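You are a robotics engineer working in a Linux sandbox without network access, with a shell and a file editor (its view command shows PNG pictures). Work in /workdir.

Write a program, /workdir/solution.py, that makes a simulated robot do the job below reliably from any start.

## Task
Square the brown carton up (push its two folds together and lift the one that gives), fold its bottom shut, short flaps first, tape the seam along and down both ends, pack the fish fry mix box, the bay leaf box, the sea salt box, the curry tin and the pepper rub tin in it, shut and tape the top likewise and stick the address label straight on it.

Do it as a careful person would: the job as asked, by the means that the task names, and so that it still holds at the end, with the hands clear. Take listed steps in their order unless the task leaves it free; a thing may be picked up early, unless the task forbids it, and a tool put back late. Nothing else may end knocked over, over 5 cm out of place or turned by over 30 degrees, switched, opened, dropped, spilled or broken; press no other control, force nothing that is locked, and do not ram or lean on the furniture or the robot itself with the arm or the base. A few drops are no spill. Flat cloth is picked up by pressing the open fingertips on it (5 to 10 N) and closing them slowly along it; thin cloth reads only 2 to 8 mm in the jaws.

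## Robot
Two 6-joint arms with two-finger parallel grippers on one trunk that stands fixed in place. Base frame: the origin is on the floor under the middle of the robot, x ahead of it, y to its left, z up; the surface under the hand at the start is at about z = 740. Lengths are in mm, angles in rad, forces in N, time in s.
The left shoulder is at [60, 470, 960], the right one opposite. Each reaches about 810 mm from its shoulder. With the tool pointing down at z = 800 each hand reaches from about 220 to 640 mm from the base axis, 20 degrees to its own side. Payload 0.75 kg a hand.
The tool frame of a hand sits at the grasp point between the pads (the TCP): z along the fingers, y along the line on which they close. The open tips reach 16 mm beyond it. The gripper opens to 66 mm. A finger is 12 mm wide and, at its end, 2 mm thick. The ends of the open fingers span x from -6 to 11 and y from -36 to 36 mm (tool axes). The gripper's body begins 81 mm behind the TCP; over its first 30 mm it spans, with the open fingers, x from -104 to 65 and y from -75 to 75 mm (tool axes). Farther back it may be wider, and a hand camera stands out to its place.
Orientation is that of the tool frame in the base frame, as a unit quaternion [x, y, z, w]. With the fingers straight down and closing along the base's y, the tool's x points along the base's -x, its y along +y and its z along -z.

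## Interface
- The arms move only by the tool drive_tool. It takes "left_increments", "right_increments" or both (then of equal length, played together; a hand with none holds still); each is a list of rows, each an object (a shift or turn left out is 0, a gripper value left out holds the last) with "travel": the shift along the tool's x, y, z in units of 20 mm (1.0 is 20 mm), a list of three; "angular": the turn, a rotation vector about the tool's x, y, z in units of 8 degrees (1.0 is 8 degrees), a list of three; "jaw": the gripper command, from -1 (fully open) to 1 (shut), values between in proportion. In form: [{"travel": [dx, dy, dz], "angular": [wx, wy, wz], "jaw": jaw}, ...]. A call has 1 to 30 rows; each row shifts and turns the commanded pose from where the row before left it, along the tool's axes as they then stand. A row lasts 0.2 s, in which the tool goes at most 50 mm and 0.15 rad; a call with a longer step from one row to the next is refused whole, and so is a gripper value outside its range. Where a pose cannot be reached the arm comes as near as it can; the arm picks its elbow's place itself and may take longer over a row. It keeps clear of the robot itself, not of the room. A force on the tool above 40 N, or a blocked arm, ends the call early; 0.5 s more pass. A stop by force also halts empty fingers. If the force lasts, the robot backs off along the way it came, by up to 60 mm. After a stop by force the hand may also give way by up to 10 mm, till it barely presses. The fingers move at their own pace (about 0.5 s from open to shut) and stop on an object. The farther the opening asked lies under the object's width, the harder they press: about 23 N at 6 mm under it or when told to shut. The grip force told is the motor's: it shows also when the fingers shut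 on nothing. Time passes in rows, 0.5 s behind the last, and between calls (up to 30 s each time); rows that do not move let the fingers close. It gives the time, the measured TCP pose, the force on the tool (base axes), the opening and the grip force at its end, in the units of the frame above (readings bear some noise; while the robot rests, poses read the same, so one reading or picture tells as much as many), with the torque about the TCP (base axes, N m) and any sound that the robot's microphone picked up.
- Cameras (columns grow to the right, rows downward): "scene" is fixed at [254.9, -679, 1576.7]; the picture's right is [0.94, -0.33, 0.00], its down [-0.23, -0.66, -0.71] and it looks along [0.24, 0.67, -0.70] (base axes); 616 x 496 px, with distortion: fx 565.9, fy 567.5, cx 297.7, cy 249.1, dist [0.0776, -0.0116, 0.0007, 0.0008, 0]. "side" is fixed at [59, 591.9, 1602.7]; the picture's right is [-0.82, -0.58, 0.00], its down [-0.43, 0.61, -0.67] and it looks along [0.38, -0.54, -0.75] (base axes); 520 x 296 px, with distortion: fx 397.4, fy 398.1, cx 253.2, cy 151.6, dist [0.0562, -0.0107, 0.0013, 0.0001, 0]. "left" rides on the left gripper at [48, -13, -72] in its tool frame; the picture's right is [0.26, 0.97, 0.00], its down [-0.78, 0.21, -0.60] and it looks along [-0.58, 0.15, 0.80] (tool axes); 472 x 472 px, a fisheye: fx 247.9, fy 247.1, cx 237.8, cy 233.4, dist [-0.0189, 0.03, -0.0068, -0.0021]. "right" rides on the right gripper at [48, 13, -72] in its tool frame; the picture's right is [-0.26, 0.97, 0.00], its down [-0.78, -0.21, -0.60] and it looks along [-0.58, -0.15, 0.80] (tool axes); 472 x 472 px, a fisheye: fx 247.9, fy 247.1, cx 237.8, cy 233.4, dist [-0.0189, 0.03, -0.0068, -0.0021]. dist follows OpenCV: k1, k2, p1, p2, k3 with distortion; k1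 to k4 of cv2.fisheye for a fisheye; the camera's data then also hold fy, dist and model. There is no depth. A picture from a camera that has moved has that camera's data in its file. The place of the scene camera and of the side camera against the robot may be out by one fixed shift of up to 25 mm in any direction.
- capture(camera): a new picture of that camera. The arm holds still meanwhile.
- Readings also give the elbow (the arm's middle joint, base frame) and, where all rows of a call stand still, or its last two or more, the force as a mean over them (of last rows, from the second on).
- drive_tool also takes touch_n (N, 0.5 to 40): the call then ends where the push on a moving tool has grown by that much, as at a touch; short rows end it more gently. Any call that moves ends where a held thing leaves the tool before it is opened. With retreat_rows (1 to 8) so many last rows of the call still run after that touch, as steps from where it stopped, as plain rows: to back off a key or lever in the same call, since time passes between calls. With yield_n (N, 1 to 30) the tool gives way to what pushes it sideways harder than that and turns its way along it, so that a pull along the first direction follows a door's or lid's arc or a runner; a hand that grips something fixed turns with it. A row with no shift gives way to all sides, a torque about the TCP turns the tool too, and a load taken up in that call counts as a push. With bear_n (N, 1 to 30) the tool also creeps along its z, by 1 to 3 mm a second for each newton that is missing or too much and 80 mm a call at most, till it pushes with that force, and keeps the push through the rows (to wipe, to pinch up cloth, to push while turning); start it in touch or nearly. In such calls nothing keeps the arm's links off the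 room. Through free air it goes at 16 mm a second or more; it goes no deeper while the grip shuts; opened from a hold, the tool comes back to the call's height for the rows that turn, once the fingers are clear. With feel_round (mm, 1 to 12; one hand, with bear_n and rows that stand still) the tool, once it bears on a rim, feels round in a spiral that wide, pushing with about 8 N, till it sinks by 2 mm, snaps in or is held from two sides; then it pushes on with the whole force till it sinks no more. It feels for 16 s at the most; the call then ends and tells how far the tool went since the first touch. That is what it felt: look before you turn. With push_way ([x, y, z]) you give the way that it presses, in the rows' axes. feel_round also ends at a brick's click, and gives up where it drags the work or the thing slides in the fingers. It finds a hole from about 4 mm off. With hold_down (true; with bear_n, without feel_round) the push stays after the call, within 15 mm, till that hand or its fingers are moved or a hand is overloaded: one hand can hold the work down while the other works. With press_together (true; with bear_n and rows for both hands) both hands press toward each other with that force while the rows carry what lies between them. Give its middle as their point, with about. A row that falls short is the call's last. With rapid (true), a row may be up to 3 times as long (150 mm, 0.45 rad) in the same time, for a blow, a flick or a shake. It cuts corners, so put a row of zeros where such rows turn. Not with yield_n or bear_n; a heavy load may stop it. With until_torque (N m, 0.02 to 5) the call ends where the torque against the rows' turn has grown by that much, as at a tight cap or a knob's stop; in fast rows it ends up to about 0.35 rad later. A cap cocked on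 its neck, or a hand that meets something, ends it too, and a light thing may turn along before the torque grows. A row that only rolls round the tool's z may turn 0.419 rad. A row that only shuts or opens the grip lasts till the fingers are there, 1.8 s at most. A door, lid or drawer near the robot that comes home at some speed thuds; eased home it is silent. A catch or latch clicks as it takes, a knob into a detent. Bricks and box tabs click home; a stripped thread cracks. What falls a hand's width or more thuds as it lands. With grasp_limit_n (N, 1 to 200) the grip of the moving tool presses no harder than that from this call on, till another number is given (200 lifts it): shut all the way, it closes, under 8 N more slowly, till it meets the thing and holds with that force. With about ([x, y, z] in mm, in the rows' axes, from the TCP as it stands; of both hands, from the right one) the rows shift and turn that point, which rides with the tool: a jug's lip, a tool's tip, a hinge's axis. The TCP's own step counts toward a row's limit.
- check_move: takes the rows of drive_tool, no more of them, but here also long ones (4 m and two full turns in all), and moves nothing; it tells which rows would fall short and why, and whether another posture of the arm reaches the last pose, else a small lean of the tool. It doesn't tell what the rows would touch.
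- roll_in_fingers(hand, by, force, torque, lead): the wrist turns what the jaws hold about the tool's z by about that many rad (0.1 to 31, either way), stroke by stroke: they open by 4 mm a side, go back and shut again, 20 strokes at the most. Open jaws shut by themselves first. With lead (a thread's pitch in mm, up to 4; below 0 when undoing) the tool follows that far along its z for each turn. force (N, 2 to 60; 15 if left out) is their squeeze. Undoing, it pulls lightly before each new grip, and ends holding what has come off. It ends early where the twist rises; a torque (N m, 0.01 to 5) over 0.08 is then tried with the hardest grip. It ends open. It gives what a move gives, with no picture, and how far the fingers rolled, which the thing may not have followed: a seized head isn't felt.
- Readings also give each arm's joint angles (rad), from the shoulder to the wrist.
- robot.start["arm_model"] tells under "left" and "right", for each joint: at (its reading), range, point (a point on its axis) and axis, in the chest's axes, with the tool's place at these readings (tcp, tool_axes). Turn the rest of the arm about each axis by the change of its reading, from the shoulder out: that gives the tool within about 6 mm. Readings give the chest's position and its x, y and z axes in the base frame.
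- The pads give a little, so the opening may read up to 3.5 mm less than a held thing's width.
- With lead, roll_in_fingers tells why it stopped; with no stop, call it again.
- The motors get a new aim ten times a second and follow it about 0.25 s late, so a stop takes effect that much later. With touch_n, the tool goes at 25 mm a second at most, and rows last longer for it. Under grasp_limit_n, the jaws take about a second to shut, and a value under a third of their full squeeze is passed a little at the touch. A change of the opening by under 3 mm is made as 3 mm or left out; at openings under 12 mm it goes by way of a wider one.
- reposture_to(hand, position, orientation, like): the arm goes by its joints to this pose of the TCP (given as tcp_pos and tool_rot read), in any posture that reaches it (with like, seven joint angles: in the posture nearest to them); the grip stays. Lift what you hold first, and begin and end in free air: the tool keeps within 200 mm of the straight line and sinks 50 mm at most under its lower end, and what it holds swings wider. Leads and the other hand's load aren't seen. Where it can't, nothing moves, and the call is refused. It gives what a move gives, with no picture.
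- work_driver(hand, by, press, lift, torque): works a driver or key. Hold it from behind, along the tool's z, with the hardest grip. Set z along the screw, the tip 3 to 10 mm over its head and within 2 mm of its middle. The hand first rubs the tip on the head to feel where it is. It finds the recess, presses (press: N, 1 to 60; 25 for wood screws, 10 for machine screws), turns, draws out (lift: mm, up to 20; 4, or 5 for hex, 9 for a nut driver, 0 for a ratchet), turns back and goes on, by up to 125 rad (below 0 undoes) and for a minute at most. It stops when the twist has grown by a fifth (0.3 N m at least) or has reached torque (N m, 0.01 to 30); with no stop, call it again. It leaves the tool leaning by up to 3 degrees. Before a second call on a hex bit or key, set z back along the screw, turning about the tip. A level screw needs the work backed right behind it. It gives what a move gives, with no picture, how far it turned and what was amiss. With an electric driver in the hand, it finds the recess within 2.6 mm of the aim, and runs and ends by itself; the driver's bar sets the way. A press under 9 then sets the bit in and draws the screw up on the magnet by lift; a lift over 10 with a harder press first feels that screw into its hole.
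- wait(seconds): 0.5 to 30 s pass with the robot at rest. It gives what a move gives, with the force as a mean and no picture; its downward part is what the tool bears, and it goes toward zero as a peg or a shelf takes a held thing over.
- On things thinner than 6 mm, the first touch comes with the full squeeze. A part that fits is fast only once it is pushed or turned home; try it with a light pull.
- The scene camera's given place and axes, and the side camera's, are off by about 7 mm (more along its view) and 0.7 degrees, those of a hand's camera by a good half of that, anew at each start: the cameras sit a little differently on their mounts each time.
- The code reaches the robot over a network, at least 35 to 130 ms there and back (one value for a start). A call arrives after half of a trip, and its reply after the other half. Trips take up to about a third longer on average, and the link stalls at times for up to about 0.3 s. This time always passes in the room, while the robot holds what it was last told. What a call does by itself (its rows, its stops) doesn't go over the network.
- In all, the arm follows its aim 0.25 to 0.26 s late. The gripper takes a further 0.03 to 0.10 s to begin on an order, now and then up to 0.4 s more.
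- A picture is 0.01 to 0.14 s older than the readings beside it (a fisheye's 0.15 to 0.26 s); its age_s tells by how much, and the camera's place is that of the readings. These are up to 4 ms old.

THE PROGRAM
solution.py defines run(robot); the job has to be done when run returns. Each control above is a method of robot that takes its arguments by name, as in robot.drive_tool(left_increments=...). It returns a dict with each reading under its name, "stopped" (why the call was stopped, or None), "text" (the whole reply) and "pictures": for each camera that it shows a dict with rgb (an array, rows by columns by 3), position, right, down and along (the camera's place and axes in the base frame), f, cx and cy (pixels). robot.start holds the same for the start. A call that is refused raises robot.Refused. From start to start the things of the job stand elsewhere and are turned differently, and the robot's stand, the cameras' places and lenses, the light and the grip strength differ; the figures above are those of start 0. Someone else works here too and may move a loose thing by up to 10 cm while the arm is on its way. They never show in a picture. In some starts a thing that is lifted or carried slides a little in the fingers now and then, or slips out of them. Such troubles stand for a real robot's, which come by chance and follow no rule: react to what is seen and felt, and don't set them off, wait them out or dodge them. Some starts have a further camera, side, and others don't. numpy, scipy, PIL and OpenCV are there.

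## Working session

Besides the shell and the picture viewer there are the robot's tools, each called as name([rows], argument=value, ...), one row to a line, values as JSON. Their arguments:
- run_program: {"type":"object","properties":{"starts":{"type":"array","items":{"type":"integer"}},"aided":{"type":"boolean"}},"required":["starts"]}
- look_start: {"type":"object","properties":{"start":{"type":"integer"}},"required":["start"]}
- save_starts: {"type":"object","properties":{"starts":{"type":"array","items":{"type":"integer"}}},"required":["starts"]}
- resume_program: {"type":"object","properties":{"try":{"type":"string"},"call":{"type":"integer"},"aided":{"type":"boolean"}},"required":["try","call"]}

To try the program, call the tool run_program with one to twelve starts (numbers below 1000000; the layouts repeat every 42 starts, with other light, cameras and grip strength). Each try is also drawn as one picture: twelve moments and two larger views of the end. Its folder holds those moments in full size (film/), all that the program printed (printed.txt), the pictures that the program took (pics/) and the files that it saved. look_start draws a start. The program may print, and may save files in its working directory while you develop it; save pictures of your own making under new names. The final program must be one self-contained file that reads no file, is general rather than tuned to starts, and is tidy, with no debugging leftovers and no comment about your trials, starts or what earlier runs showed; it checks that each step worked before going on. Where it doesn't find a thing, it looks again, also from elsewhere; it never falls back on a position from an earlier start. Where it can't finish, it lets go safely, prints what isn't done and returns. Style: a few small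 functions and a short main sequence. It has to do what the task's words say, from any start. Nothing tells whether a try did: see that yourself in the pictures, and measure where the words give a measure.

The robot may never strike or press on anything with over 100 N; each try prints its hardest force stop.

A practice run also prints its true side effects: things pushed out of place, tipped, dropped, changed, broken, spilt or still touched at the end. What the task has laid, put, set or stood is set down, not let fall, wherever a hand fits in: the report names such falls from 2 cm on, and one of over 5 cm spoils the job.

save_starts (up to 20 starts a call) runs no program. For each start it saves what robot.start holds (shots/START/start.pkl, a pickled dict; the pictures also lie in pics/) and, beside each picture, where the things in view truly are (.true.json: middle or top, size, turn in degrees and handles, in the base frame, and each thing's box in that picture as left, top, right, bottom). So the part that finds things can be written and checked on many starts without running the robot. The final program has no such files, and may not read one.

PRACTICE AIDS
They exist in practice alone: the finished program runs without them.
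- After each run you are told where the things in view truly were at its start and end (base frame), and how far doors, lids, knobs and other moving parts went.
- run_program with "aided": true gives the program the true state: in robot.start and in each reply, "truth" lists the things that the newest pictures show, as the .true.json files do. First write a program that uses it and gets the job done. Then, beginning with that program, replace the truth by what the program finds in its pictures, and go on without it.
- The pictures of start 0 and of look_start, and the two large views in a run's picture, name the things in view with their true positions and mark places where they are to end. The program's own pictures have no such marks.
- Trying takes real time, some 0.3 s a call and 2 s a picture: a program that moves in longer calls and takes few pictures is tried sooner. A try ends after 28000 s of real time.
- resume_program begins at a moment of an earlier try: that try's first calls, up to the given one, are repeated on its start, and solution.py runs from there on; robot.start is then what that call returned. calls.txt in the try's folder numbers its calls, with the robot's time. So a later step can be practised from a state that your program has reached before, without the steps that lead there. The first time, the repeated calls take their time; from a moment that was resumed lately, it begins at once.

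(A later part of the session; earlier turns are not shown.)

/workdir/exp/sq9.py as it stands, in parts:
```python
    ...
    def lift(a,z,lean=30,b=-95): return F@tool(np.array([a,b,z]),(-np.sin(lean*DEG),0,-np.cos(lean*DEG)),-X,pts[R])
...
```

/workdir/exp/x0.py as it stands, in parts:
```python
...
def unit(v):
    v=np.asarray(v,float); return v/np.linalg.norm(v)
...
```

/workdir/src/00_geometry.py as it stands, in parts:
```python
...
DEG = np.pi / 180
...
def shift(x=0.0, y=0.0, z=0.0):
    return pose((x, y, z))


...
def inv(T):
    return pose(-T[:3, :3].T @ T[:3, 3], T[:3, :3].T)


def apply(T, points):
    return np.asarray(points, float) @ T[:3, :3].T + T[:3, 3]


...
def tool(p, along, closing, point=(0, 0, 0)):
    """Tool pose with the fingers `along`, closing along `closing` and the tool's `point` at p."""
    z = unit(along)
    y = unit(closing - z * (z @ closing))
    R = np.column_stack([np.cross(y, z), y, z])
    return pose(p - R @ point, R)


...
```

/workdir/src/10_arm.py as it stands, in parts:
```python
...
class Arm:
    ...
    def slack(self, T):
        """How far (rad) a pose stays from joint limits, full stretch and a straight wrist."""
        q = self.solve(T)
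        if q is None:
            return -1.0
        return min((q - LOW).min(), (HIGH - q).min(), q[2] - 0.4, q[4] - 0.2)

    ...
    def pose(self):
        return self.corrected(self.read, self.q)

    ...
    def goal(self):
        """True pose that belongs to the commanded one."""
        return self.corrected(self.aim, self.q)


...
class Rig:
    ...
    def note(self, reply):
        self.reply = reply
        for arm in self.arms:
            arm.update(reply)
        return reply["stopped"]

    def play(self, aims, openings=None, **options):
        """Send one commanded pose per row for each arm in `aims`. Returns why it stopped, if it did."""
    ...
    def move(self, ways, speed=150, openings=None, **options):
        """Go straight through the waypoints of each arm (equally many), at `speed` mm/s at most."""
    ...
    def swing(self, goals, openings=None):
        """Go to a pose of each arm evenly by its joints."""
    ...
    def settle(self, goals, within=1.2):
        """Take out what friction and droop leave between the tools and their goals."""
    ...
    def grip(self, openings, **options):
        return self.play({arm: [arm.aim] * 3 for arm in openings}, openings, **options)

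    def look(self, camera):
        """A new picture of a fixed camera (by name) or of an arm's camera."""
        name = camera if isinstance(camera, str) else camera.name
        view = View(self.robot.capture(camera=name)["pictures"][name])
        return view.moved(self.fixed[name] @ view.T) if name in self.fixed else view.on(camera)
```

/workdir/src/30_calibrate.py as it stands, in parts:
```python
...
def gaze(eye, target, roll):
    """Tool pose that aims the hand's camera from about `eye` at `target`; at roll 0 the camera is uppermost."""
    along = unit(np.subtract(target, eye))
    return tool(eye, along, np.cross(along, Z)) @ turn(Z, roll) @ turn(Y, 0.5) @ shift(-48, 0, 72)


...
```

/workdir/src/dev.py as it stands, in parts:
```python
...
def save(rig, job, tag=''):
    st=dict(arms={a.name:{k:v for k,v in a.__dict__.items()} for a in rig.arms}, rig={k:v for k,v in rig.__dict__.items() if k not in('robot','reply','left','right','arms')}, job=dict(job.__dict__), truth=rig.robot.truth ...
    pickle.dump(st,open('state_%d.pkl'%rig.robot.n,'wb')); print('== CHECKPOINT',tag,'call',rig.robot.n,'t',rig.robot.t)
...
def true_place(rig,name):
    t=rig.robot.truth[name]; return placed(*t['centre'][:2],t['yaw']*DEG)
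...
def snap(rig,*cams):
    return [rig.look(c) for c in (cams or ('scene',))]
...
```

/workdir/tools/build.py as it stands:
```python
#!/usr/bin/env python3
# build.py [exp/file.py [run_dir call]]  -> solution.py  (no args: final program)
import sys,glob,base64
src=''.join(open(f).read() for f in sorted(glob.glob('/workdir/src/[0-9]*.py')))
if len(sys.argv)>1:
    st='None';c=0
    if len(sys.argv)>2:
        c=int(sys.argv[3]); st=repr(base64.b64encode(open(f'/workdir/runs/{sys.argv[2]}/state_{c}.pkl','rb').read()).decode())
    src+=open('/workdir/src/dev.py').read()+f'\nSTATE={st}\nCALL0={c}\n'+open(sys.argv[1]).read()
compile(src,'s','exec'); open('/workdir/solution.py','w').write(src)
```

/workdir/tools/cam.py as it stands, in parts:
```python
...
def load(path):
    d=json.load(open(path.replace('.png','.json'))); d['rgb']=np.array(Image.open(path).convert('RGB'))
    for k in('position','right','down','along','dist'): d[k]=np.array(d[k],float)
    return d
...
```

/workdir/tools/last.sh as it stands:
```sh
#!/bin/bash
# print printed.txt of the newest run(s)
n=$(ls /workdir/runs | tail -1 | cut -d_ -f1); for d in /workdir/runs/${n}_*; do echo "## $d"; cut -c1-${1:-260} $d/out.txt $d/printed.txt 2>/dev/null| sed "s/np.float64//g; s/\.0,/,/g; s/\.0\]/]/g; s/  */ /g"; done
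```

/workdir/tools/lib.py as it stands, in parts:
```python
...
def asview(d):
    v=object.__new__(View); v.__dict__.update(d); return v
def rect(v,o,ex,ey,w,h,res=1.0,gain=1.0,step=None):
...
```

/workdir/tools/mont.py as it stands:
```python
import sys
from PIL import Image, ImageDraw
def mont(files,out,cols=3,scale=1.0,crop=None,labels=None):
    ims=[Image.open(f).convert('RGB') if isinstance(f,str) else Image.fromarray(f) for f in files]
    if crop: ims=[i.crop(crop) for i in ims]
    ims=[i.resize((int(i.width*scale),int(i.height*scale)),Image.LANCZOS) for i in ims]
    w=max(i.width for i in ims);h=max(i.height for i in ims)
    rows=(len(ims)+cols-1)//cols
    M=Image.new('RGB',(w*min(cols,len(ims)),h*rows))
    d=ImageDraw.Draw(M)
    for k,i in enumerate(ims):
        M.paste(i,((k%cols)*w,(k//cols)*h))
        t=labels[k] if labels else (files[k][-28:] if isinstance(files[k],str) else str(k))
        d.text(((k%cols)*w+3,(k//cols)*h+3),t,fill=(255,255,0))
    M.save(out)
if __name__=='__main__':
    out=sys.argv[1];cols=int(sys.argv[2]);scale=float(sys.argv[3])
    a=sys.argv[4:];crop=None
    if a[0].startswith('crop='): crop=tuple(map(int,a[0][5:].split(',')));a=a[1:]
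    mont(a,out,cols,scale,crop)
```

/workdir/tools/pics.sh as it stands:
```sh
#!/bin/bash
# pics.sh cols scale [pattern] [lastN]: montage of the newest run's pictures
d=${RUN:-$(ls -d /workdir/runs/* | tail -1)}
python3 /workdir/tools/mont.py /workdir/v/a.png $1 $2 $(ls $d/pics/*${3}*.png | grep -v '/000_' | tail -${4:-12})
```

```bash
cd /workdir && tools/last.sh; tools/pics.sh 4 0.8 "" 6
```

```text
## /workdir/runs/019_start27
 [48] STOPPED stopped in row 8 (right hand): the force on the tool changed by as much as 
[53] [ -30.5 -137.6 5.6] C [414, -31, 742] -85.0 0 BW=178 LW=2 | L [267 -11 760] [ 1 -1 1] 0 R [ 345 -340 753] [ 0 1 -1] 0
[57] [ -30.7 -130.4 7.5] C [418, -32, 742] -86.0 0 BW=178 LW=2 | L [274 -10 762] [ 2 -8 -4] 0 R [ 345 -340 753] [-1 0 -1] 0
 [58] STOPPED stopped in row 5 (left hand): the force on the tool changed by as much as w
[58] [ -27.7 -128.3 6. ] C [419, -32, 742] -86.0 0 BW=178 LW=2 | L [276 -12 761] [ 3 -7 1] 0 R [ 346 -340 753] [ 2 -1 1] 0
[59] [ -27.4 -128.2 6. ][294.5 -94.1 -0.3] C [419, -32, 742] -86.0 0 BW=178 LW=2 | L [276 -13 761] [-2 6 7] 0 R [ 346 -340 753] [2 0 0] 0
== CHECKPOINT pinned call 60 t 83.8
[61] [ -27.6 -128. 5.9][286.5 -92.7 -0.4] C [419, -32, 742] -86.0 0 BW=178 LW=2 | L [276 -12 761] [-3 6 8] 0 R [ 346 -332 753] [-2 -4 2] 0
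[62] [ -27.6 -128. 5.9][286.4 -92.6 -0.4] C [419, -32, 742] -86.0 0 BW=178 LW=2 | L [276 -12 761] [-3 6 8] 0 R [ 346 -331 753] [-1 -9 4] 0
[63] [ -27.6 -128.1 5.9][286.5 -93.2 0.6] C [419, -32, 742] -86.0 0 BW=177 LW=2 | L [276 -12 761] [-2 6 9] 0 R [ 346 -331 754] [ 4 -6 -8] 0
[64] [ -27.6 -128. 6. ][286.3 -92.1 6.9] C [419, -32, 744] -86.0 1 BBF=-1 BW=177 FBF=-2 LBF=2 LW=2 RBF=1 | L [276 -12 761] [-3 6 10] 0 R [ 347 -331 761] [ 5 -6 -9] 0
[65] [ -27.4 -128. 7. ][285.9 -91.4 13.9] C [419, -32, 745] -86.0 1 BBF=-1 BW=176 FBF=-3 LBF=3 LW=3 RBF=1 | L [276 -13 762] [-3 6 11] 0 R [ 347 -331 768] [ 6 -7 -10] 0
[66] [ -27.6 -127.9 8. ][285.4 -90.9 21. ] C [419, -32, 747] -86.0 2 BBF=-1 BW=176 FBF=-3 LBF=3 LW=3 RBF=2 | L [276 -12 763] [-4 8 13] 0 R [ 348 -330 775] [ 6 -6 -10] 0
[67] [ -27.7 -127.8 9.3][285.2 -90.5 27.9] C [419, -31, 749] -86.0 2 BBF=-2 BW=175 FBF=-3 LBF=4 LW=4 RBF=2 | L [276 -12 764] [-4 7 14] 0 R [ 348 -330 782] [ 7 -9 -10] 0
[68] [ -27.6 -127.6 10.3][284.5 -89.8 34.8] C [419, -31, 751] -86.0 3 BBF=-2 BW=175 FBF=-4 LBF=4 LW=4 RBF=3 | L [277 -12 765] [-5 9 16] 0 R [ 349 -329 789] [ 6 -10 -10] 0
[69] [ -27.7 -127.7 11.2][283.8 -90. 40.4] C [419, -31, 753] -86.0 4 BBF=-3 BW=175 FBF=-5 LBF=5 LW=4 RBF=3 | L [277 -12 766] [-5 10 17] 0 R [ 349 -328 794] [ 5 -12 -10] 0
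[70] [ -27.8 -127.7 12.1][283.2 -90.4 46.6] C [419, -31, 756] -86.0 4 BBF=-3 BW=175 FBF=-5 LBF=6 LW=4 RBF=4 | L [277 -12 767] [-5 12 18] 0 R [ 348 -328 801] [ 3 -14 -10] 0
== CHECKPOINT end call 73 t 94.2
```

```bash
cd /workdir && cat > exp/sq10.py <<'EOF'
def experiment(rig,job):
    L,R=rig.arms
    F=job.flat
    pt=(-3,0,16)
    def hand(s,a,z,lean):
        return F@tool(np.array([a,0,z]),(s*np.sin(lean*DEG),0,-np.cos(lean*DEG)),s*Y,pt)
    def tip(a): return apply(inv(F)@a.pose,pt)
    def ang():
        T=rig.robot.now; return T.get('brown carton left wall',{}).get('now',T.get('brown carton right wall',{}).get('now'))
    def step(l,r,n=2):
        rig.play({a:[pose(F[:3,:3]@np.array(d,float))@a.aim]*n for a,d in((L,l),(R,r))})
        print('  ',tip(L),tip(R),L.force.round(),R.force.round(),ang(),rig.robot.now['brown carton']['tilt'])
        return ang()
    rig.swing({L:hand(1,-128,100,19),R:hand(-1,298,100,24)})
    rig.move({L:hand(1,-126,20,19),R:hand(-1,298,20,24)})
    for a,T in((L,hand(1,-126,-15,19)),(R,hand(-1,298,-15,24))):
        rig.move({a:T},speed=20,touch_n=8); print('touch',tip(a))
    step((0,0,-4),(0,0,0)); save(rig,job,'touched')
    for zr in (9.5,12):
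        g={R:hand(-1,295,zr,24)}
        rig.move(g,speed=40); rig.settle(g,0.6); print('at',zr,tip(L),tip(R))
        step((0,0,0),(-12,0,-1)); step((3,0,0),(-6,0,0))
        for k in range(12):
            th=step((3,0,0),(-3,0,0.7))
            if th>7 or max(np.linalg.norm(a.force) for a in rig.arms)>35: break
        snap(rig,L,R)
        for k in range(4):
            th=step((0,0,0),(0,0,5))
        if th>4: return
        rig.move({L:hand(1,-126,0,19),R:hand(-1,298,12,24)},speed=40)
EOF
python3 tools/build.py exp/sq10.py 018_start27 45
```

```text
(no output)
```

resume_program(try="018_start27", call=45, aided=true)

```text
start 27: the program ran to its end; ended at 90 s after 22 calls; force stops 0; side effects: parcel is still touched; parcel right is still touched; parcel back is still touched; parcel left is still touched; picture: runs/020_start27/film.png
truly, at the start (base frame, mm): brown carton middle [395.0, -45.0, 742.0], turned -90.0 degrees; fish fry mix box middle [375.0, 275.0, 772.0], turned 135.0 degrees; brown carton inside top [350.0, -45.0, 828.0], turned -90.0 degrees; bay leaf box middle [482.0, 306.0, 767.0], turned 135.0 degrees; sea salt box middle [483.0, 446.0, 769.0], turned 135.0 degrees; curry tin middle [412.0, 383.0, 772.0], turned 132.0 degrees; pepper rub tin middle [554.0, 368.0, 772.0], turned 132.0 degrees; address label middle [639.0, -430.0, 815.0], turned -90.0 degrees; brown carton front bottom flap middle [301.0, -45.0, 742.0], turned to 0.0 degrees (shut 90.0, open 0.0); brown carton left bottom flap middle [305.0, -10.0, 749.0], turned to 0.0 degrees (shut 90.0, open 0.0); brown carton left wall middle [395.0, -10.0, 749.0], turned to 2.0 degrees (shut 90.0, open 0.0); brown carton back bottom flap middle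 [301.0, -215.0, 752.0], turned to 0.0 degrees (shut 90.0, open 0.0); brown carton back wall middle [395.0, -215.0, 752.0], turned to 178.0 degrees (shut 90.0, open 0.0); seasoning board middle [445.0, 339.0, 746.0], turned 132.0 degrees; brown carton left top flap middle [485.0, -10.0, 749.0], turned to 0.0 degrees (shut 90.0, open 0.0); brown carton front top flap middle [489.0, -45.0, 742.0], turned to 0.0 degrees (shut 90.0, open 0.0)
truly, at the end (base frame, mm): brown carton middle [420.0, -30.0, 742.0], turned -86.0 degrees; fish fry mix box middle [375.0, 275.0, 772.0], turned 135.0 degrees; brown carton inside top [376.0, -33.0, 828.0], turned -86.0 degrees; bay leaf box middle [482.0, 306.0, 767.0], turned 135.0 degrees; sea salt box middle [483.0, 446.0, 769.0], turned 135.0 degrees; curry tin middle [412.0, 383.0, 772.0], turned 132.0 degrees; pepper rub tin middle [554.0, 368.0, 772.0], turned 132.0 degrees; address label middle [639.0, -430.0, 815.0], turned -90.0 degrees; brown carton left wall middle [418.0, 6.0, 758.0], turned to 8.7 degrees (shut 90.0, open 0.0); brown carton right wall middle [434.0, -234.0, 755.0], turned to 8.7 degrees (shut 90.0, open 0.0); red tape gun middle [410.0, -450.0, 769.0], turned 0.0 degrees; brown carton left top flap middle [508.0, 12.0, 758.0], turned to 0.0 degrees (shut 90.0, open 0.0); brown carton left bottom flap middle [328.0, 0.0, 758.0], turned to 0.0 degrees (shut 90.0, open 0.0); brown carton right top flap middle [523.0, -228.0, 755.0], turned to -0.0 degrees (shut 90.0, open 0.0); brown carton back wall middle [431.0, -197.0, 771.0], turned to 171.3 degrees (shut 90.0, open 0.0); brown carton right bottom flap middle [344.0, -240.0, 755.0], turned to 0.0 degrees (shut 90.0, open 0.0)
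truly, parts that move: brown carton front bottom flap turns from 90 (shut) to 0 (open) degrees: 0 at the start, 0 to 0.1 on the way, 0.1 at the end; brown carton left bottom flap turns from 90 (shut) to 0 (open) degrees: 0 at the start, 0 to 0 on the way, 0 at the end; brown carton left wall turns from 90 (shut) to 0 (open) degrees: 2 at the start, 2 to 8.7 on the way, 8.7 at the end; brown carton back bottom flap turns from 90 (shut) to 0 (open) degrees: 0 at the start, 0 to 0 on the way, 0 at the end; brown carton back wall turns from 90 (shut) to 0 (open) degrees: 178 at the start, 171.3 to 178 on the way, 171.3 at the end; brown carton left top flap turns from 90 (shut) to 0 (open) degrees: 0 at the start, 0 to 0 on the way, 0 at the end; brown carton front top flap turns from 90 (shut) to 0 (open) degrees: 0 at the start, 0 to 0 on the way, 0 at the end; brown carton back top flap turns from 90 (shut) to 0 (open) degrees: 0 at the start, 0 to 0 on the way, 0 at the end
```

```bash
cd /workdir && tools/last.sh; tools/pics.sh 4 0.8 "" 6
```

```text
## /workdir/runs/020_start27
 [48] STOPPED stopped in row 8 (left hand): the force on the tool changed by as much as w
touch [-124. 0. 4.8]
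 [49] STOPPED stopped in row 8 (right hand): the force on the tool changed by as much as 
touch [295.8 2.8 4.6]
 [-124.2 -0.1 4.8] [295.8 2.8 4.6] [-2. 2. 3.] [-1. 0. 0.] 2.0 0
== CHECKPOINT touched call 50 t 74.8
at 9.5 [-124.2 -0.1 4.7] [295.2 0. 9.7]
 [-124.2 -0.1 4.7] [287.1 -0.7 9.4] [-2. 2. 4.] [ 2. -2. -3.] 2.0 0
 [-124.3 -0.1 4.6] [287. 0.4 9. ] [-5. 7. 4.] [ 1. -4. -2.] 2.0 0
 [-124.4 0.1 4.4] [286.9 0.2 8.9] [-8. 11. 7.] [-1. -5. -2.] 2.0 0
 [-124.1 1.2 4.3] [287.2 0.2 8.7] [-8. 13. 9.] [-1. -8. -2.] 2.0 0
 [-123.4 2.3 4.5] [287.5 0.3 8.8] [-10. 15. 11.] [ -3. -11. -1.] 2.0 0
 [-123.3 3.1 4.1] [287.9 0.9 8.7] [-13. 18. 14.] [ -1. -12. -4.] 2.0 0
 [-123. 4.5 4. ] [288.1 2.3 9.2] [-14. 21. 16.] [ -2. -12. -2.] 2.0 0
 [-122.6 6.3 4.1] [288.7 3.2 9.4] [-17. 24. 19.] [ -2. -14. -3.] 2.0 0
 [-122.5 7.4 4.2] [289. 4.4 9.7] [-18. 27. 21.] [ -2. -16. -3.] 2.1 0
 [-122.3 7.6 4.2] [289. 4.2 11.5] [-17. 27. 20.] [ 2. -15. -6.] 2.7 0
 [-122.3 7.6 4.2] [288.7 4.3 16.4] [-16. 26. 20.] [ -0. -16. -5.] 4.4 0
 [-122.2 7.8 4.2] [288.5 5.2 23.4] [-17. 25. 20.] [ 3. -14. -6.] 6.8 0
 [-122. 7.9 4.2] [287.3 4.2 27.6] [-16. 26. 20.] [ -0. -15. -5.] 8.7 0
== CHECKPOINT end call 67 t 89.8
```

```bash
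cd /workdir
cat > exp/sq11.py <<'EOF'
def experiment(rig,job):
    L,R=rig.arms
    F=job.flat
    pt=(-3,0,16)
    def hand(s,a,z,lean):
        return F@tool(np.array([a,0,z]),(s*np.sin(lean*DEG),0,-np.cos(lean*DEG)),s*Y,pt)
    def tip(a): return apply(inv(F)@a.pose,pt)
    def ang():
        T=rig.robot.now; return T.get('brown carton left wall',{}).get('now',T.get('brown carton right wall',{}).get('now'))
    def show(): print('  ',tip(L),tip(R),L.force.round(),R.force.round(),ang(),rig.robot.now['brown carton']['tilt'])
    def fold(th): return np.array([170*np.cos(th*DEG),0,170*np.sin(th*DEG)])
    th=8.7
    for t in (12,16,20,25,30,36,42,48,54):
        d=fold(t)-fold(th); th=t
        rig.move({R:pose(F[:3,:3]@(d+[2,0,0]))@R.goal,L:pose(F[:3,:3]@[-1.5,0,0])@L.goal},speed=60); show()
    snap(rig,L,R,'scene','side'); save(rig,job,'54')
    for k in range(6):
        rig.move({R:pose(F[:3,:3]@[10,0,-7])@R.goal},speed=60); show()
    rig.note(rig.robot.wait(seconds=5)); show()
EOF
python3 tools/build.py exp/sq11.py 020_start27 67
```

```text
(no output)
```

resume_program(try="020_start27", call=67, aided=true)

```text
start 27: the program ran to its end; ended at 111 s after 20 calls; force stops 0; side effects: none; picture: runs/021_start27/film.png
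truly, at the start (base frame, mm): brown carton middle [395.0, -45.0, 742.0], turned -90.0 degrees; fish fry mix box middle [375.0, 275.0, 772.0], turned 135.0 degrees; brown carton inside top [350.0, -45.0, 828.0], turned -90.0 degrees; bay leaf box middle [482.0, 306.0, 767.0], turned 135.0 degrees; sea salt box middle [483.0, 446.0, 769.0], turned 135.0 degrees; curry tin middle [412.0, 383.0, 772.0], turned 132.0 degrees; pepper rub tin middle [554.0, 368.0, 772.0], turned 132.0 degrees; address label middle [639.0, -430.0, 815.0], turned -90.0 degrees; brown carton front bottom flap middle [301.0, -45.0, 742.0], turned to 0.0 degrees (shut 90.0, open 0.0); brown carton left bottom flap middle [305.0, -10.0, 749.0], turned to 0.0 degrees (shut 90.0, open 0.0); brown carton left wall middle [395.0, -10.0, 749.0], turned to 2.0 degrees (shut 90.0, open 0.0); brown carton back bottom flap middle [301.0, -215.0, 752.0], turned to 0.0 degrees (shut 90.0, open 0.0); brown carton back wall middle [395.0, -215.0, 752.0], turned to 178.0 degrees (shut 90.0, open 0.0); seasoning board middle [445.0, 339.0, 746.0], turned 132.0 degrees; brown carton left top flap middle [485.0, -10.0, 749.0], turned to 0.0 degrees (shut 90.0, open 0.0); brown carton front top flap middle [489.0, -45.0, 742.0], turned to 0.0 degrees (shut 90.0, open 0.0)
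truly, at the end (base frame, mm): brown carton middle [421.0, -32.0, 746.0], turned -86.0 degrees; fish fry mix box middle [375.0, 275.0, 772.0], turned 135.0 degrees; brown carton inside top [376.0, -33.0, 832.0], turned -86.0 degrees; bay leaf box middle [482.0, 306.0, 767.0], turned 135.0 degrees; sea salt box middle [483.0, 446.0, 769.0], turned 135.0 degrees; curry tin middle [412.0, 383.0, 772.0], turned 132.0 degrees; pepper rub tin middle [554.0, 368.0, 772.0], turned 132.0 degrees; address label middle [639.0, -430.0, 815.0], turned -90.0 degrees; brown carton left wall middle [417.0, 19.0, 793.0], turned to 32.4 degrees (shut 90.0, open 0.0); brown carton right wall middle [436.0, -223.0, 797.0], turned to 32.4 degrees (shut 90.0, open 0.0); brown carton left top flap middle [507.0, 26.0, 793.0], turned to 0.0 degrees (shut 90.0, open 0.0); brown carton left bottom flap middle [328.0, 12.0, 793.0], turned to 0.0 degrees (shut 90.0, open 0.0); brown carton back wall middle [432.0, -172.0, 845.0], turned to 147.6 degrees (shut 90.0, open 0.0); brown carton right bottom flap middle [346.0, -229.0, 797.0], turned to 0.0 degrees (shut 90.0, open 0.0); brown carton right top flap middle [525.0, -216.0, 797.0], turned to -0.0 degrees (shut 90.0, open 0.0); brown carton back bottom flap middle [338.0, -179.0, 845.0], turned to 0.0 degrees (shut 90.0, open 0.0)
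truly, parts that move: brown carton front bottom flap turns from 90 (shut) to 0 (open) degrees: 0 at the start, 0 to 0.1 on the way, 0.1 at the end; brown carton left bottom flap turns from 90 (shut) to 0 (open) degrees: 0 at the start, 0 to 0 on the way, 0 at the end; brown carton left wall turns from 90 (shut) to 0 (open) degrees: 2 at the start, 2 to 55.2 on the way, 32.4 at the end; brown carton back bottom flap turns from 90 (shut) to 0 (open) degrees: 0 at the start, 0 to 0 on the way, 0 at the end; brown carton back wall turns from 90 (shut) to 0 (open) degrees: 178 at the start, 124.8 to 178 on the way, 147.6 at the end; brown carton left top flap turns from 90 (shut) to 0 (open) degrees: 0 at the start, 0 to 0 on the way, 0 at the end; brown carton front top flap turns from 90 (shut) to 0 (open) degrees: 0 at the start, 0 to 0 on the way, 0 at the end; brown carton back top flap turns from 90 (shut) to 0 (open) degrees: 0 at the start, 0 to 0 on the way, 0 at the end
```

```bash
cd /workdir && tools/last.sh; tools/pics.sh 4 0.8 "" 6
```

```text
## /workdir/runs/021_start27
 [-121.8 8. 4.2] [285.6 4. 36.8] [-15. 24. 19.] [ 0. -14. -4.] 11.8 0
 [-121.8 7.9 4.2] [283. 6.3 49.8] [-8. 16. 19.] [ 5. -11. -4.] 16.2 0
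 [-121.8 8. 4.2] [279.5 3.3 60. ] [-6. 14. 19.] [ 0. -12. -3.] 20.0 0
 [-121.7 8.1 4.4] [274.4 3.5 73.8] [-6. 15. 18.] [ 0. -12. -2.] 24.9 0
 [-121.6 8.1 4.4] [267.8 3.1 87.2] [-4. 12. 17.] [ -0. -11. -1.] 30.2 0
 [-121.7 7.8 4.4] [257.7 3.3 103. ] [-2. 9. 15.] [ -0. -10. -0.] 36.5 0
 [-121.7 7.7 4.4] [246. 3.2 117.6] [-2. 8. 13.] [ 0. -8. 1.] 42.9 0
 [-121.8 7.5 4.4] [233.2 3.2 130.1] [ 2. 6. 12.] [-0. -8. 0.] 49.0 0
 [-122.1 7.8 4.5] [219.6 3.5 141.7] [ 4. 3. 10.] [ 0. -7. 1.] 55.1 0
== CHECKPOINT 54 call 80 t 98.4
 [-122.1 7.8 4.5] [222.2 4.6 139.8] [3. 4. 9.] [ 5. -3. 4.] 54.0 0
 [-122.1 7.8 4.5] [228.2 4. 135.7] [ 3. 4. 10.] [ 3. -1. 4.] 51.4 0
 [-122. 7.8 4.5] [236. 2.4 129.4] [ 1. 4. 11.] [ 2. -1. 3.] 47.8 0
 [-121.6 7.9 4.6] [244.6 2.2 121.8] [2. 5. 7.] [ 2. -0. 3.] 43.6 0
 [-121.6 7.9 4.6] [253.5 1.1 115.6] [-0. 5. 7.] [2. 1. 3.] 38.2 1
 [-121.4 7.9 4.6] [261.7 0.9 107.8] [0. 6. 6.] [0. 2. 3.] 32.4 2
 [-121.2 8.1 4.7] [262. 0.3 107. ] [-1. 5. 7.] [0. 1. 2.] 32.4 2
== CHECKPOINT end call 87 t 110.8
```

View /workdir/v/a.png

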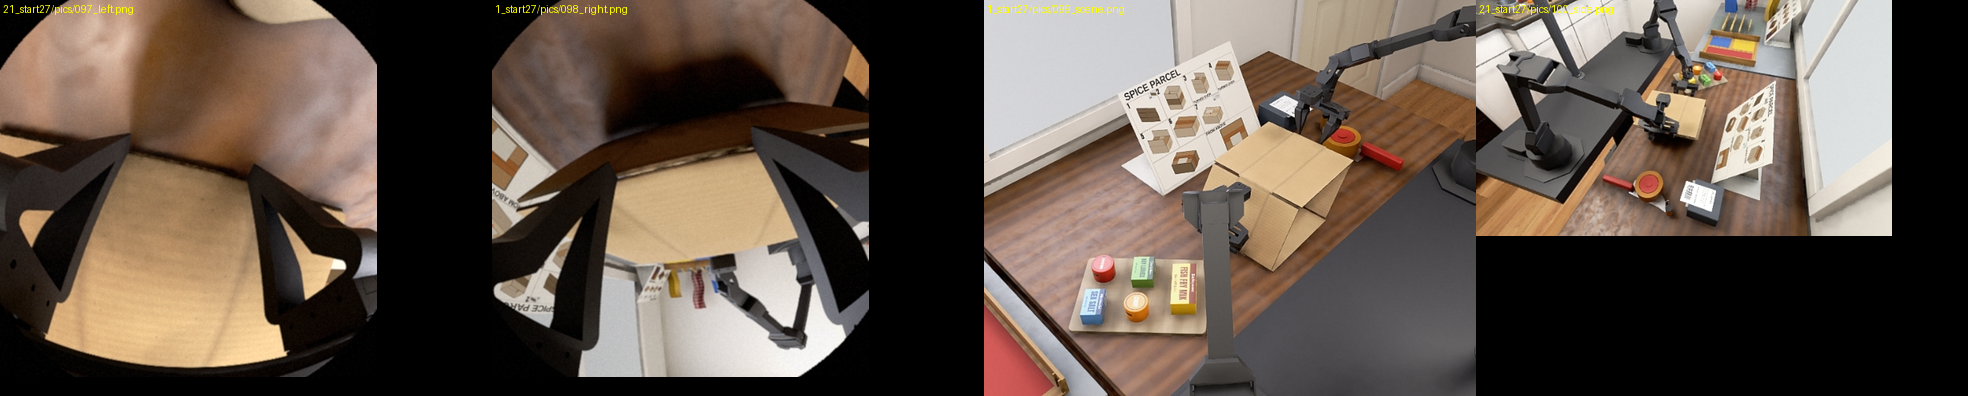

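```bash
cd /workdir
cat > exp/gun1.py <<'EOF'
def experiment(rig,job):
    L,R=rig.arms
    G=true_place(rig,'red tape gun')
    V=[]
    rig.swing({L:tool(np.array([400,300,1000.]),-Z,Y)})
    for eye,tg,roll in(((130,-40,190),(125,-35,55),90),((40,-10,230),(40,-10,55),90),((140,-170,120),(125,-35,30),0),((190,60,140),(125,-35,30),0)):
        e,t=apply(G,eye),apply(G,tg)
        best=None
        for r in range(0,360,15):
            al=unit(t-e+[1e-3,0,0]); T=gaze(e,t+[1e-2,0,0],r*DEG)
            low=min(apply(T,p)[2] for p in((0,36,16),(0,-36,16),(-100,0,-90),(0,78,-80),(0,-78,-80)))
            s=R.slack(T)
            if s>0.1 and (best is None or low>best[0]): best=(low,T)
        if best is None or best[0]<805: print('skip',eye,best and best[0]); continue
        rig.move({R:shift(z=max(0,950-R.goal[2,3]))@R.goal}); rig.swing({R:shift(z=60)@best[1]}); rig.move({R:best[1]}); rig.note(rig.robot.wait(seconds=0.5))
        V.append(rig.look(R).__dict__)
    pickle.dump((V,G),open('gun.pkl','wb'))
EOF
python3 tools/build.py exp/gun1.py 006_start27 39
```

```text
(no output)
```

resume_program(try="006_start27", call=39, aided=true)

```text
start 27: the program ran to its end; ended at 77 s after 16 calls; force stops 0; side effects: parcel label is still touched; picture: runs/022_start27/film.png
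truly, at the start (base frame, mm): brown carton middle [395.0, -45.0, 742.0], turned -90.0 degrees; fish fry mix box middle [375.0, 275.0, 772.0], turned 135.0 degrees; brown carton inside top [350.0, -45.0, 828.0], turned -90.0 degrees; bay leaf box middle [482.0, 306.0, 767.0], turned 135.0 degrees; sea salt box middle [483.0, 446.0, 769.0], turned 135.0 degrees; curry tin middle [412.0, 383.0, 772.0], turned 132.0 degrees; pepper rub tin middle [554.0, 368.0, 772.0], turned 132.0 degrees; address label middle [639.0, -430.0, 815.0], turned -90.0 degrees; brown carton front bottom flap middle [301.0, -45.0, 742.0], turned to 0.0 degrees (shut 90.0, open 0.0); brown carton left bottom flap middle [305.0, -10.0, 749.0], turned to 0.0 degrees (shut 90.0, open 0.0); brown carton left wall middle [395.0, -10.0, 749.0], turned to 2.0 degrees (shut 90.0, open 0.0); brown carton back bottom flap middle [301.0, -215.0, 752.0], turned to 0.0 degrees (shut 90.0, open 0.0); brown carton back wall middle [395.0, -215.0, 752.0], turned to 178.0 degrees (shut 90.0, open 0.0); seasoning board middle [445.0, 339.0, 746.0], turned 132.0 degrees; brown carton left top flap middle [485.0, -10.0, 749.0], turned to 0.0 degrees (shut 90.0, open 0.0); brown carton front top flap middle [489.0, -45.0, 742.0], turned to 0.0 degrees (shut 90.0, open 0.0)
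truly, at the end (base frame, mm): brown carton middle [395.0, -45.0, 742.0], turned -90.0 degrees; fish fry mix box middle [375.0, 275.0, 772.0], turned 135.0 degrees; brown carton inside top [350.0, -45.0, 828.0], turned -90.0 degrees; bay leaf box middle [482.0, 306.0, 767.0], turned 135.0 degrees; sea salt box middle [483.0, 446.0, 769.0], turned 135.0 degrees; curry tin middle [412.0, 383.0, 772.0], turned 132.0 degrees; pepper rub tin middle [554.0, 368.0, 772.0], turned 132.0 degrees; address label middle [639.0, -430.0, 816.0], turned -90.0 degrees; label feeder middle [665.0, -430.0, 777.0], turned -90.0 degrees; red tape gun middle [410.0, -450.0, 769.0], turned 0.0 degrees; brown carton right top flap middle [485.0, -250.0, 745.0], turned to -0.0 degrees (shut 90.0, open 0.0); brown carton back top flap middle [489.0, -215.0, 752.0], turned to 0.0 degrees (shut 90.0, open 0.0); seasoning board middle [445.0, 339.0, 746.0], turned 132.0 degrees; brown carton right wall middle [395.0, -250.0, 745.0], turned to 2.0 degrees (shut 90.0, open 0.0); brown carton back wall middle [395.0, -215.0, 752.0], turned to 178.0 degrees (shut 90.0, open 0.0); brown carton right bottom flap middle [305.0, -250.0, 745.0], turned to -0.0 degrees (shut 90.0, open 0.0)
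truly, parts that move: brown carton front bottom flap turns from 90 (shut) to 0 (open) degrees: 0 at the start, 0 to 0 on the way, 0 at the end; brown carton left bottom flap turns from 90 (shut) to 0 (open) degrees: 0 at the start, 0 to 0 on the way, 0 at the end; brown carton left wall turns from 90 (shut) to 0 (open) degrees: 2 at the start, 2 to 2 on the way, 2 at the end; brown carton back bottom flap turns from 90 (shut) to 0 (open) degrees: 0 at the start, 0 to 0 on the way, 0 at the end; brown carton back wall turns from 90 (shut) to 0 (open) degrees: 178 at the start, 178 to 178 on the way, 178 at the end; brown carton left top flap turns from 90 (shut) to 0 (open) degrees: 0 at the start, 0 to 0 on the way, 0 at the end; brown carton front top flap turns from 90 (shut) to 0 (open) degrees: 0 at the start, 0 to 0 on the way, 0 at the end; brown carton back top flap turns from 90 (shut) to 0 (open) degrees: 0 at the start, 0 to 0 on the way, 0 at the end
```

```bash
cd /workdir && tools/last.sh; tools/pics.sh 2 1.5 "" 4
```

```text
## /workdir/runs/022_start27
skip (140, -170, 120) 804.5782292694647
== CHECKPOINT end call 55 t 76.6
```

View /workdir/v/a.png

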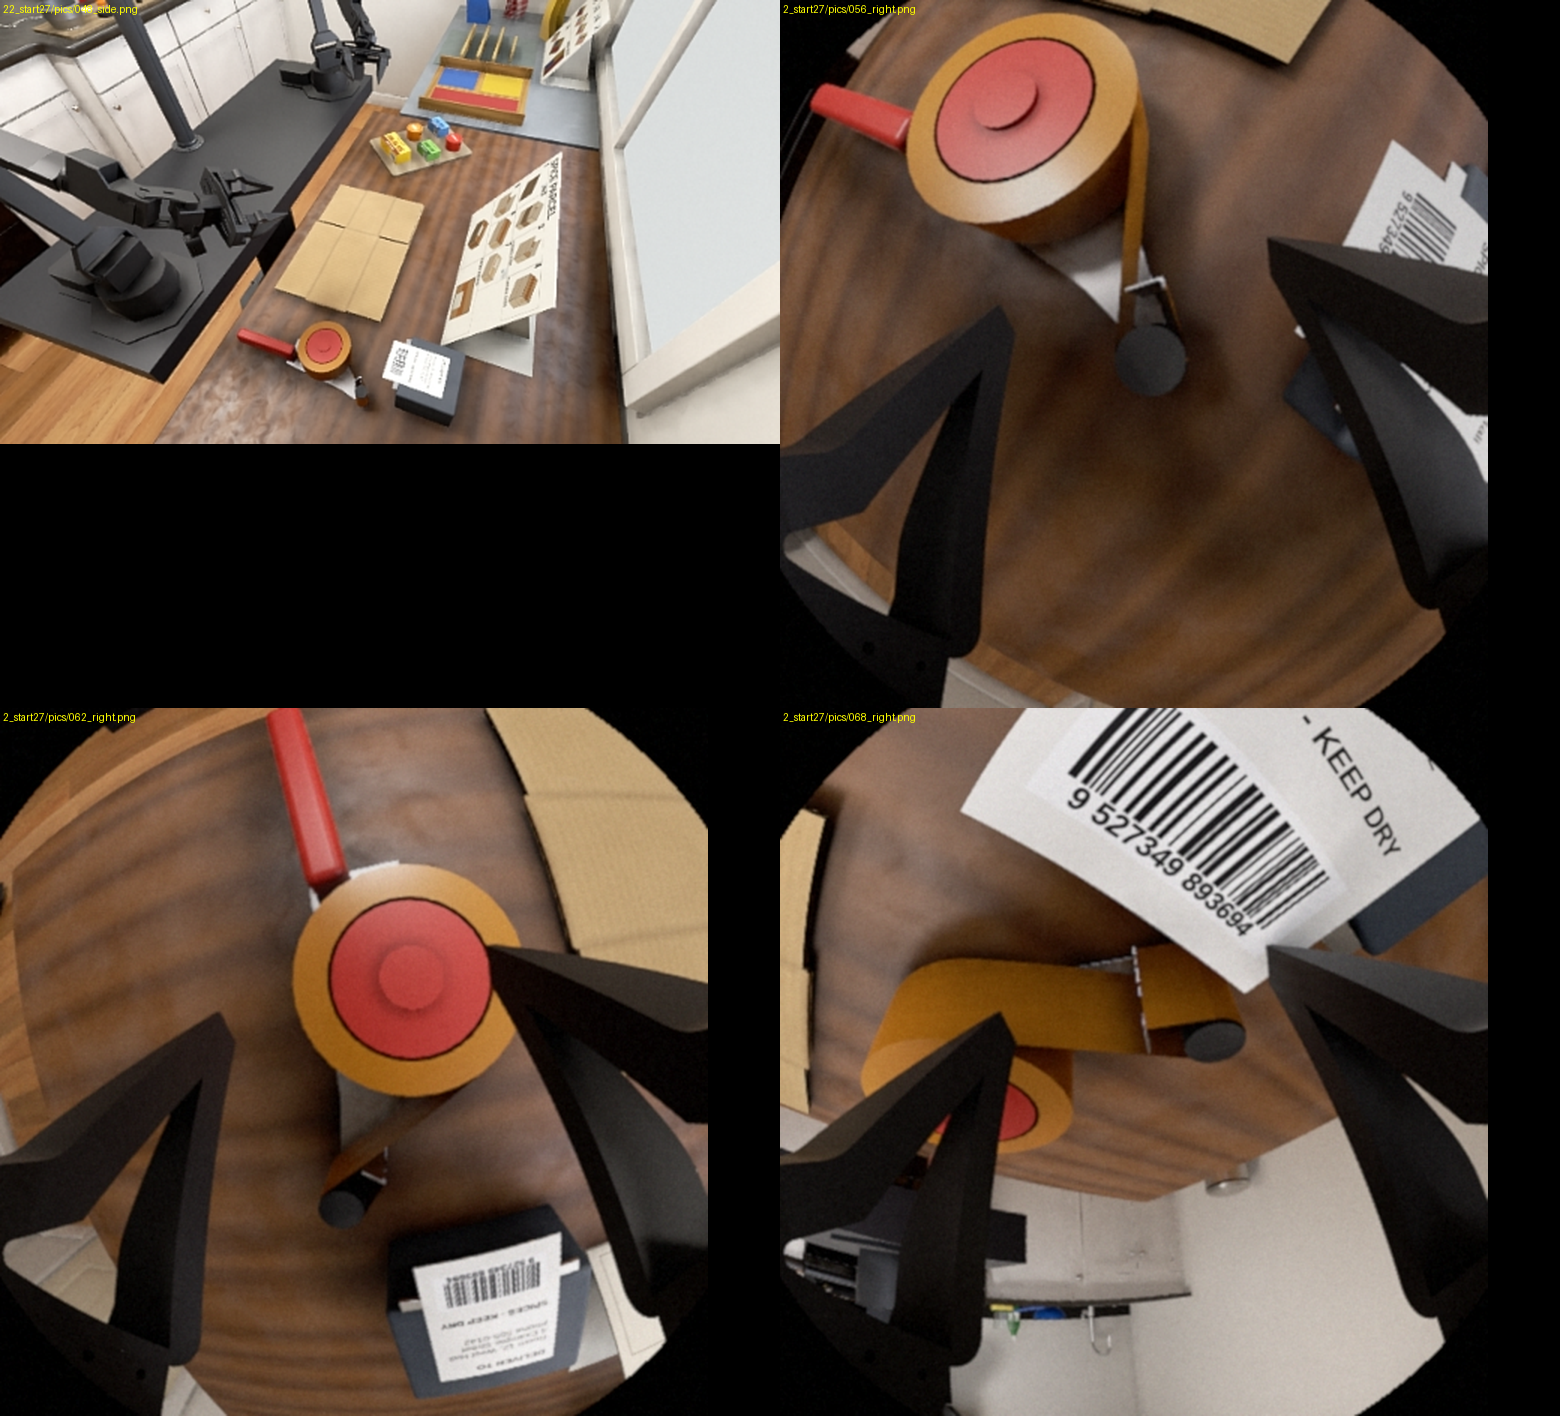

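```bash
cd /workdir && python3 - <<'EOF'
import sys; sys.path.insert(0,'tools')
from lib import *
V,G=pickle.load(open('runs/022_start27/gun.pkl','rb'))
ims=[rect(asview(v),apply(G,(115,-25,54)),G[:3,0],-G[:3,1],110,110,0.2,1.6,10) for v in V[:3]]
print([np.round(apply(inv(G),v['T'][:3,3])) for v in V])
Image.fromarray(np.hstack(ims)).save('v/a.png')
EOF
```

```text
[array([140., -31., 177.]), array([ 42.,   2., 219.]), array([195.,  49., 140.])]
```

View /workdir/v/a.png

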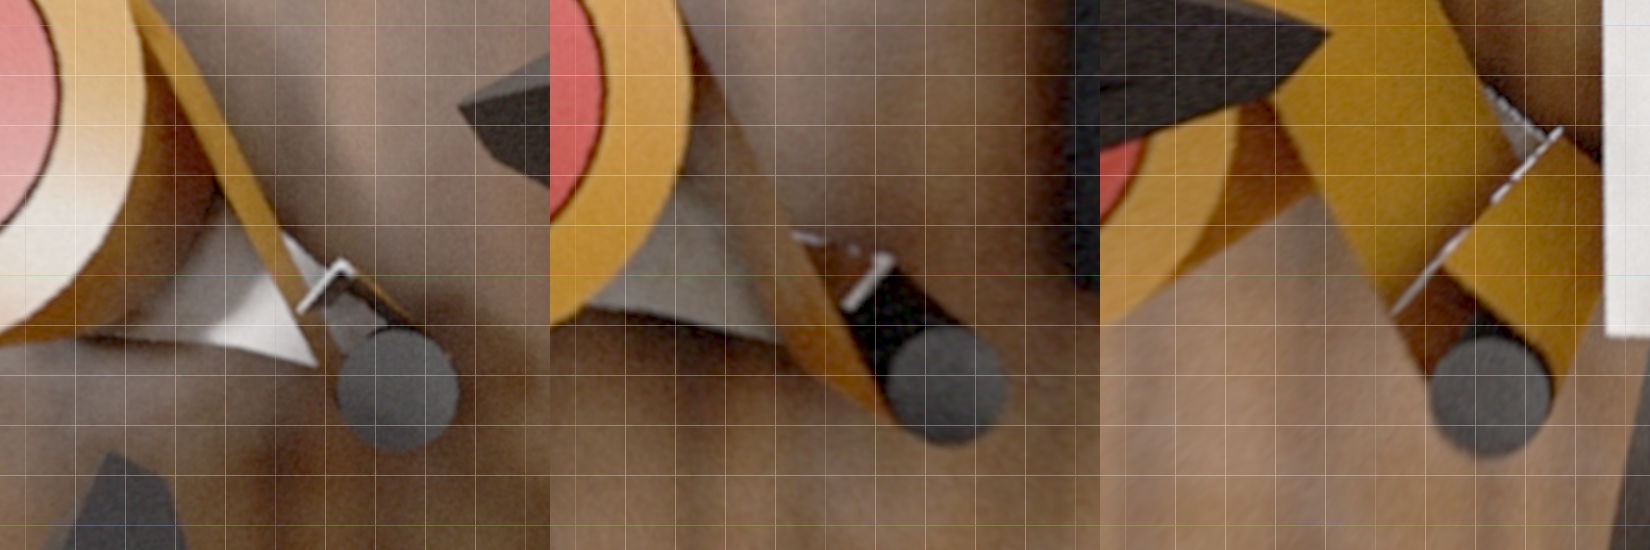

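```bash
cd /workdir
cat > exp/gun2.py <<'EOF'
def experiment(rig,job):
    L,R=rig.arms
    G=true_place(rig,'red tape gun')
    def gt(tag):
        t=rig.robot.now.get('red tape gun',{}); print(tag,t.get('centre'),t.get('yaw'),t.get('tilt'),t.get('foot_top_z'),'R',R.pose[:3,3],R.force,rig.reply['right_torque'],R.opening,rig.reply['right_grip_force'], 'exp',apply(R.pose@inv(H),(0,0,29)))
    H=tool(np.array([-56,-15,22.]),-Z,Y)
    rig.swing({L:tool(np.array([400,300,1000.]),-Z,Y),R:shift(z=120)@G@H})
    rig.move({R:shift(z=45)@G@H}); rig.settle({R:shift(z=45)@G@H}); snap(rig,R)
    rig.move({R:G@H},speed=60); rig.settle({R:G@H}); gt('at')
    rig.grip({R:0}); rig.note(rig.robot.wait(seconds=0.5)); gt('shut'); snap(rig,R); save(rig,job,'gripped')
    for z in (10,25,60,150):
        rig.move({R:shift(z=z)@G@H},speed=60); gt('z%d'%z)
    snap(rig,R,'scene')
    rig.note(rig.robot.wait(seconds=3)); gt('wait')
    rig.move({R:shift(z=140)@G@H},speed=60); gt('down')
EOF
python3 tools/build.py exp/gun2.py 006_start27 39
```

```text
(no output)
```

resume_program(try="006_start27", call=39, aided=true)

```text
start 27: the program ran to its end; ended at 77 s after 21 calls; force stops 0; side effects: parcel gun was pushed out of place; parcel gun is still touched; picture: runs/023_start27/film.png
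truly, at the start (base frame, mm): brown carton middle [395.0, -45.0, 742.0], turned -90.0 degrees; fish fry mix box middle [375.0, 275.0, 772.0], turned 135.0 degrees; brown carton inside top [350.0, -45.0, 828.0], turned -90.0 degrees; bay leaf box middle [482.0, 306.0, 767.0], turned 135.0 degrees; sea salt box middle [483.0, 446.0, 769.0], turned 135.0 degrees; curry tin middle [412.0, 383.0, 772.0], turned 132.0 degrees; pepper rub tin middle [554.0, 368.0, 772.0], turned 132.0 degrees; address label middle [639.0, -430.0, 815.0], turned -90.0 degrees; brown carton front bottom flap middle [301.0, -45.0, 742.0], turned to 0.0 degrees (shut 90.0, open 0.0); brown carton left bottom flap middle [305.0, -10.0, 749.0], turned to 0.0 degrees (shut 90.0, open 0.0); brown carton left wall middle [395.0, -10.0, 749.0], turned to 2.0 degrees (shut 90.0, open 0.0); brown carton back bottom flap middle [301.0, -215.0, 752.0], turned to 0.0 degrees (shut 90.0, open 0.0); brown carton back wall middle [395.0, -215.0, 752.0], turned to 178.0 degrees (shut 90.0, open 0.0); seasoning board middle [445.0, 339.0, 746.0], turned 132.0 degrees; brown carton left top flap middle [485.0, -10.0, 749.0], turned to 0.0 degrees (shut 90.0, open 0.0); brown carton front top flap middle [489.0, -45.0, 742.0], turned to 0.0 degrees (shut 90.0, open 0.0)
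truly, at the end (base frame, mm): brown carton middle [395.0, -45.0, 742.0], turned -90.0 degrees; fish fry mix box middle [375.0, 275.0, 772.0], turned 135.0 degrees; brown carton inside top [350.0, -45.0, 828.0], turned -90.0 degrees; bay leaf box middle [482.0, 306.0, 767.0], turned 135.0 degrees; sea salt box middle [483.0, 446.0, 769.0], turned 135.0 degrees; curry tin middle [412.0, 383.0, 772.0], turned 132.0 degrees; pepper rub tin middle [554.0, 368.0, 772.0], turned 132.0 degrees; address label middle [639.0, -430.0, 815.0], turned -90.0 degrees; red tape gun middle [403.0, -444.0, 860.0], turned 0.0 degrees; seasoning board middle [445.0, 339.0, 746.0], turned 132.0 degrees; brown carton right wall middle [395.0, -250.0, 745.0], turned to 2.0 degrees (shut 90.0, open 0.0); brown carton right bottom flap middle [305.0, -250.0, 745.0], turned to -0.0 degrees (shut 90.0, open 0.0); brown carton back wall middle [395.0, -215.0, 752.0], turned to 178.0 degrees (shut 90.0, open 0.0); brown carton back bottom flap middle [301.0, -215.0, 752.0], turned to 0.0 degrees (shut 90.0, open 0.0); brown carton back top flap middle [489.0, -215.0, 752.0], turned to 0.0 degrees (shut 90.0, open 0.0); label feeder middle [665.0, -430.0, 777.0], turned -90.0 degrees
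truly, parts that move: brown carton front bottom flap turns from 90 (shut) to 0 (open) degrees: 0 at the start, 0 to 0 on the way, 0 at the end; brown carton left bottom flap turns from 90 (shut) to 0 (open) degrees: 0 at the start, 0 to 0 on the way, 0 at the end; brown carton left wall turns from 90 (shut) to 0 (open) degrees: 2 at the start, 2 to 2 on the way, 2 at the end; brown carton back bottom flap turns from 90 (shut) to 0 (open) degrees: 0 at the start, 0 to 0 on the way, 0 at the end; brown carton back wall turns from 90 (shut) to 0 (open) degrees: 178 at the start, 178 to 178 on the way, 178 at the end; brown carton left top flap turns from 90 (shut) to 0 (open) degrees: 0 at the start, 0 to 0 on the way, 0 at the end; brown carton front top flap turns from 90 (shut) to 0 (open) degrees: 0 at the start, 0 to 0 on the way, 0 at the end; brown carton back top flap turns from 90 (shut) to 0 (open) degrees: 0 at the start, 0 to 0 on the way, 0 at the end
```

```bash
cd /workdir && tools/last.sh; tools/pics.sh 4 0.8 "" 4
```

```text
## /workdir/runs/023_start27
at [410, -450, 769] 0.0 0 [740, 798] R [ 351.9 -464.1 760.6] [-1.1 0.4 -0.5] [-0.03, -0.12, -0.07] 66.0 0.0 exp [ 408. -449.2 767.2]
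shut [410, -448, 769] -1.0 0 [740, 798] R [ 352.5 -464.2 760.8] [0.1 0.3 0.2] [0.06, 0.2, 0.06] 21.6 24.7 exp [ 408.5 -449.1 767.5]
== CHECKPOINT gripped call 52 t 67.0
z10 [409, -445, 773] -1.0 2 [740, 807] R [ 350.4 -460.5 766.3] [ 4.6 -1.7 -8.8] [-0.18, 0.05, 0.02] 21.9 25.0 exp [ 406.6 -446. 772.8]
z25 [408, -444, 783] -1.0 6 [738, 829] R [ 349.3 -460.1 781.2] [ 3.6 -0.3 -8.2] [-0.13, 0.07, -0.08] 21.9 25.7 exp [ 405.5 -445.5 787.6]
z60 [405, -443, 806] 0.0 15 [738, 873] R [ 345.7 -460. 813.1] [-0.5 0.3 -8.6] [-0.06, 0.1, -0.09] 21.9 24.5 exp [ 401.8 -445.1 818.9]
z150 [397, -444, 859] 0.0 42 [735, 984] R [ 347. -461.3 901.1] [-0.1 0.8 -8.4] [-0.1, 0.09, 0.02] 21.9 24.4 exp [ 403.2 -446.3 906.3]
wait [397, -444, 860] 0.0 42 [735, 985] R [ 347.6 -461.7 902.4] [ 0.5 0.5 -8.9] [-0.09, 0.12, 0.03] 21.6 25.1 exp [ 403.8 -446.7 907.9]
down [403, -444, 860] 0.0 42 [735, 984] R [ 353.2 -461.2 901.9] [0.9 0.2 1.5] [-0.11, 0.18, 0.04] 21.9 25.0 exp [ 409.2 -446.3 909. ]
== CHECKPOINT end call 60 t 77.1
```

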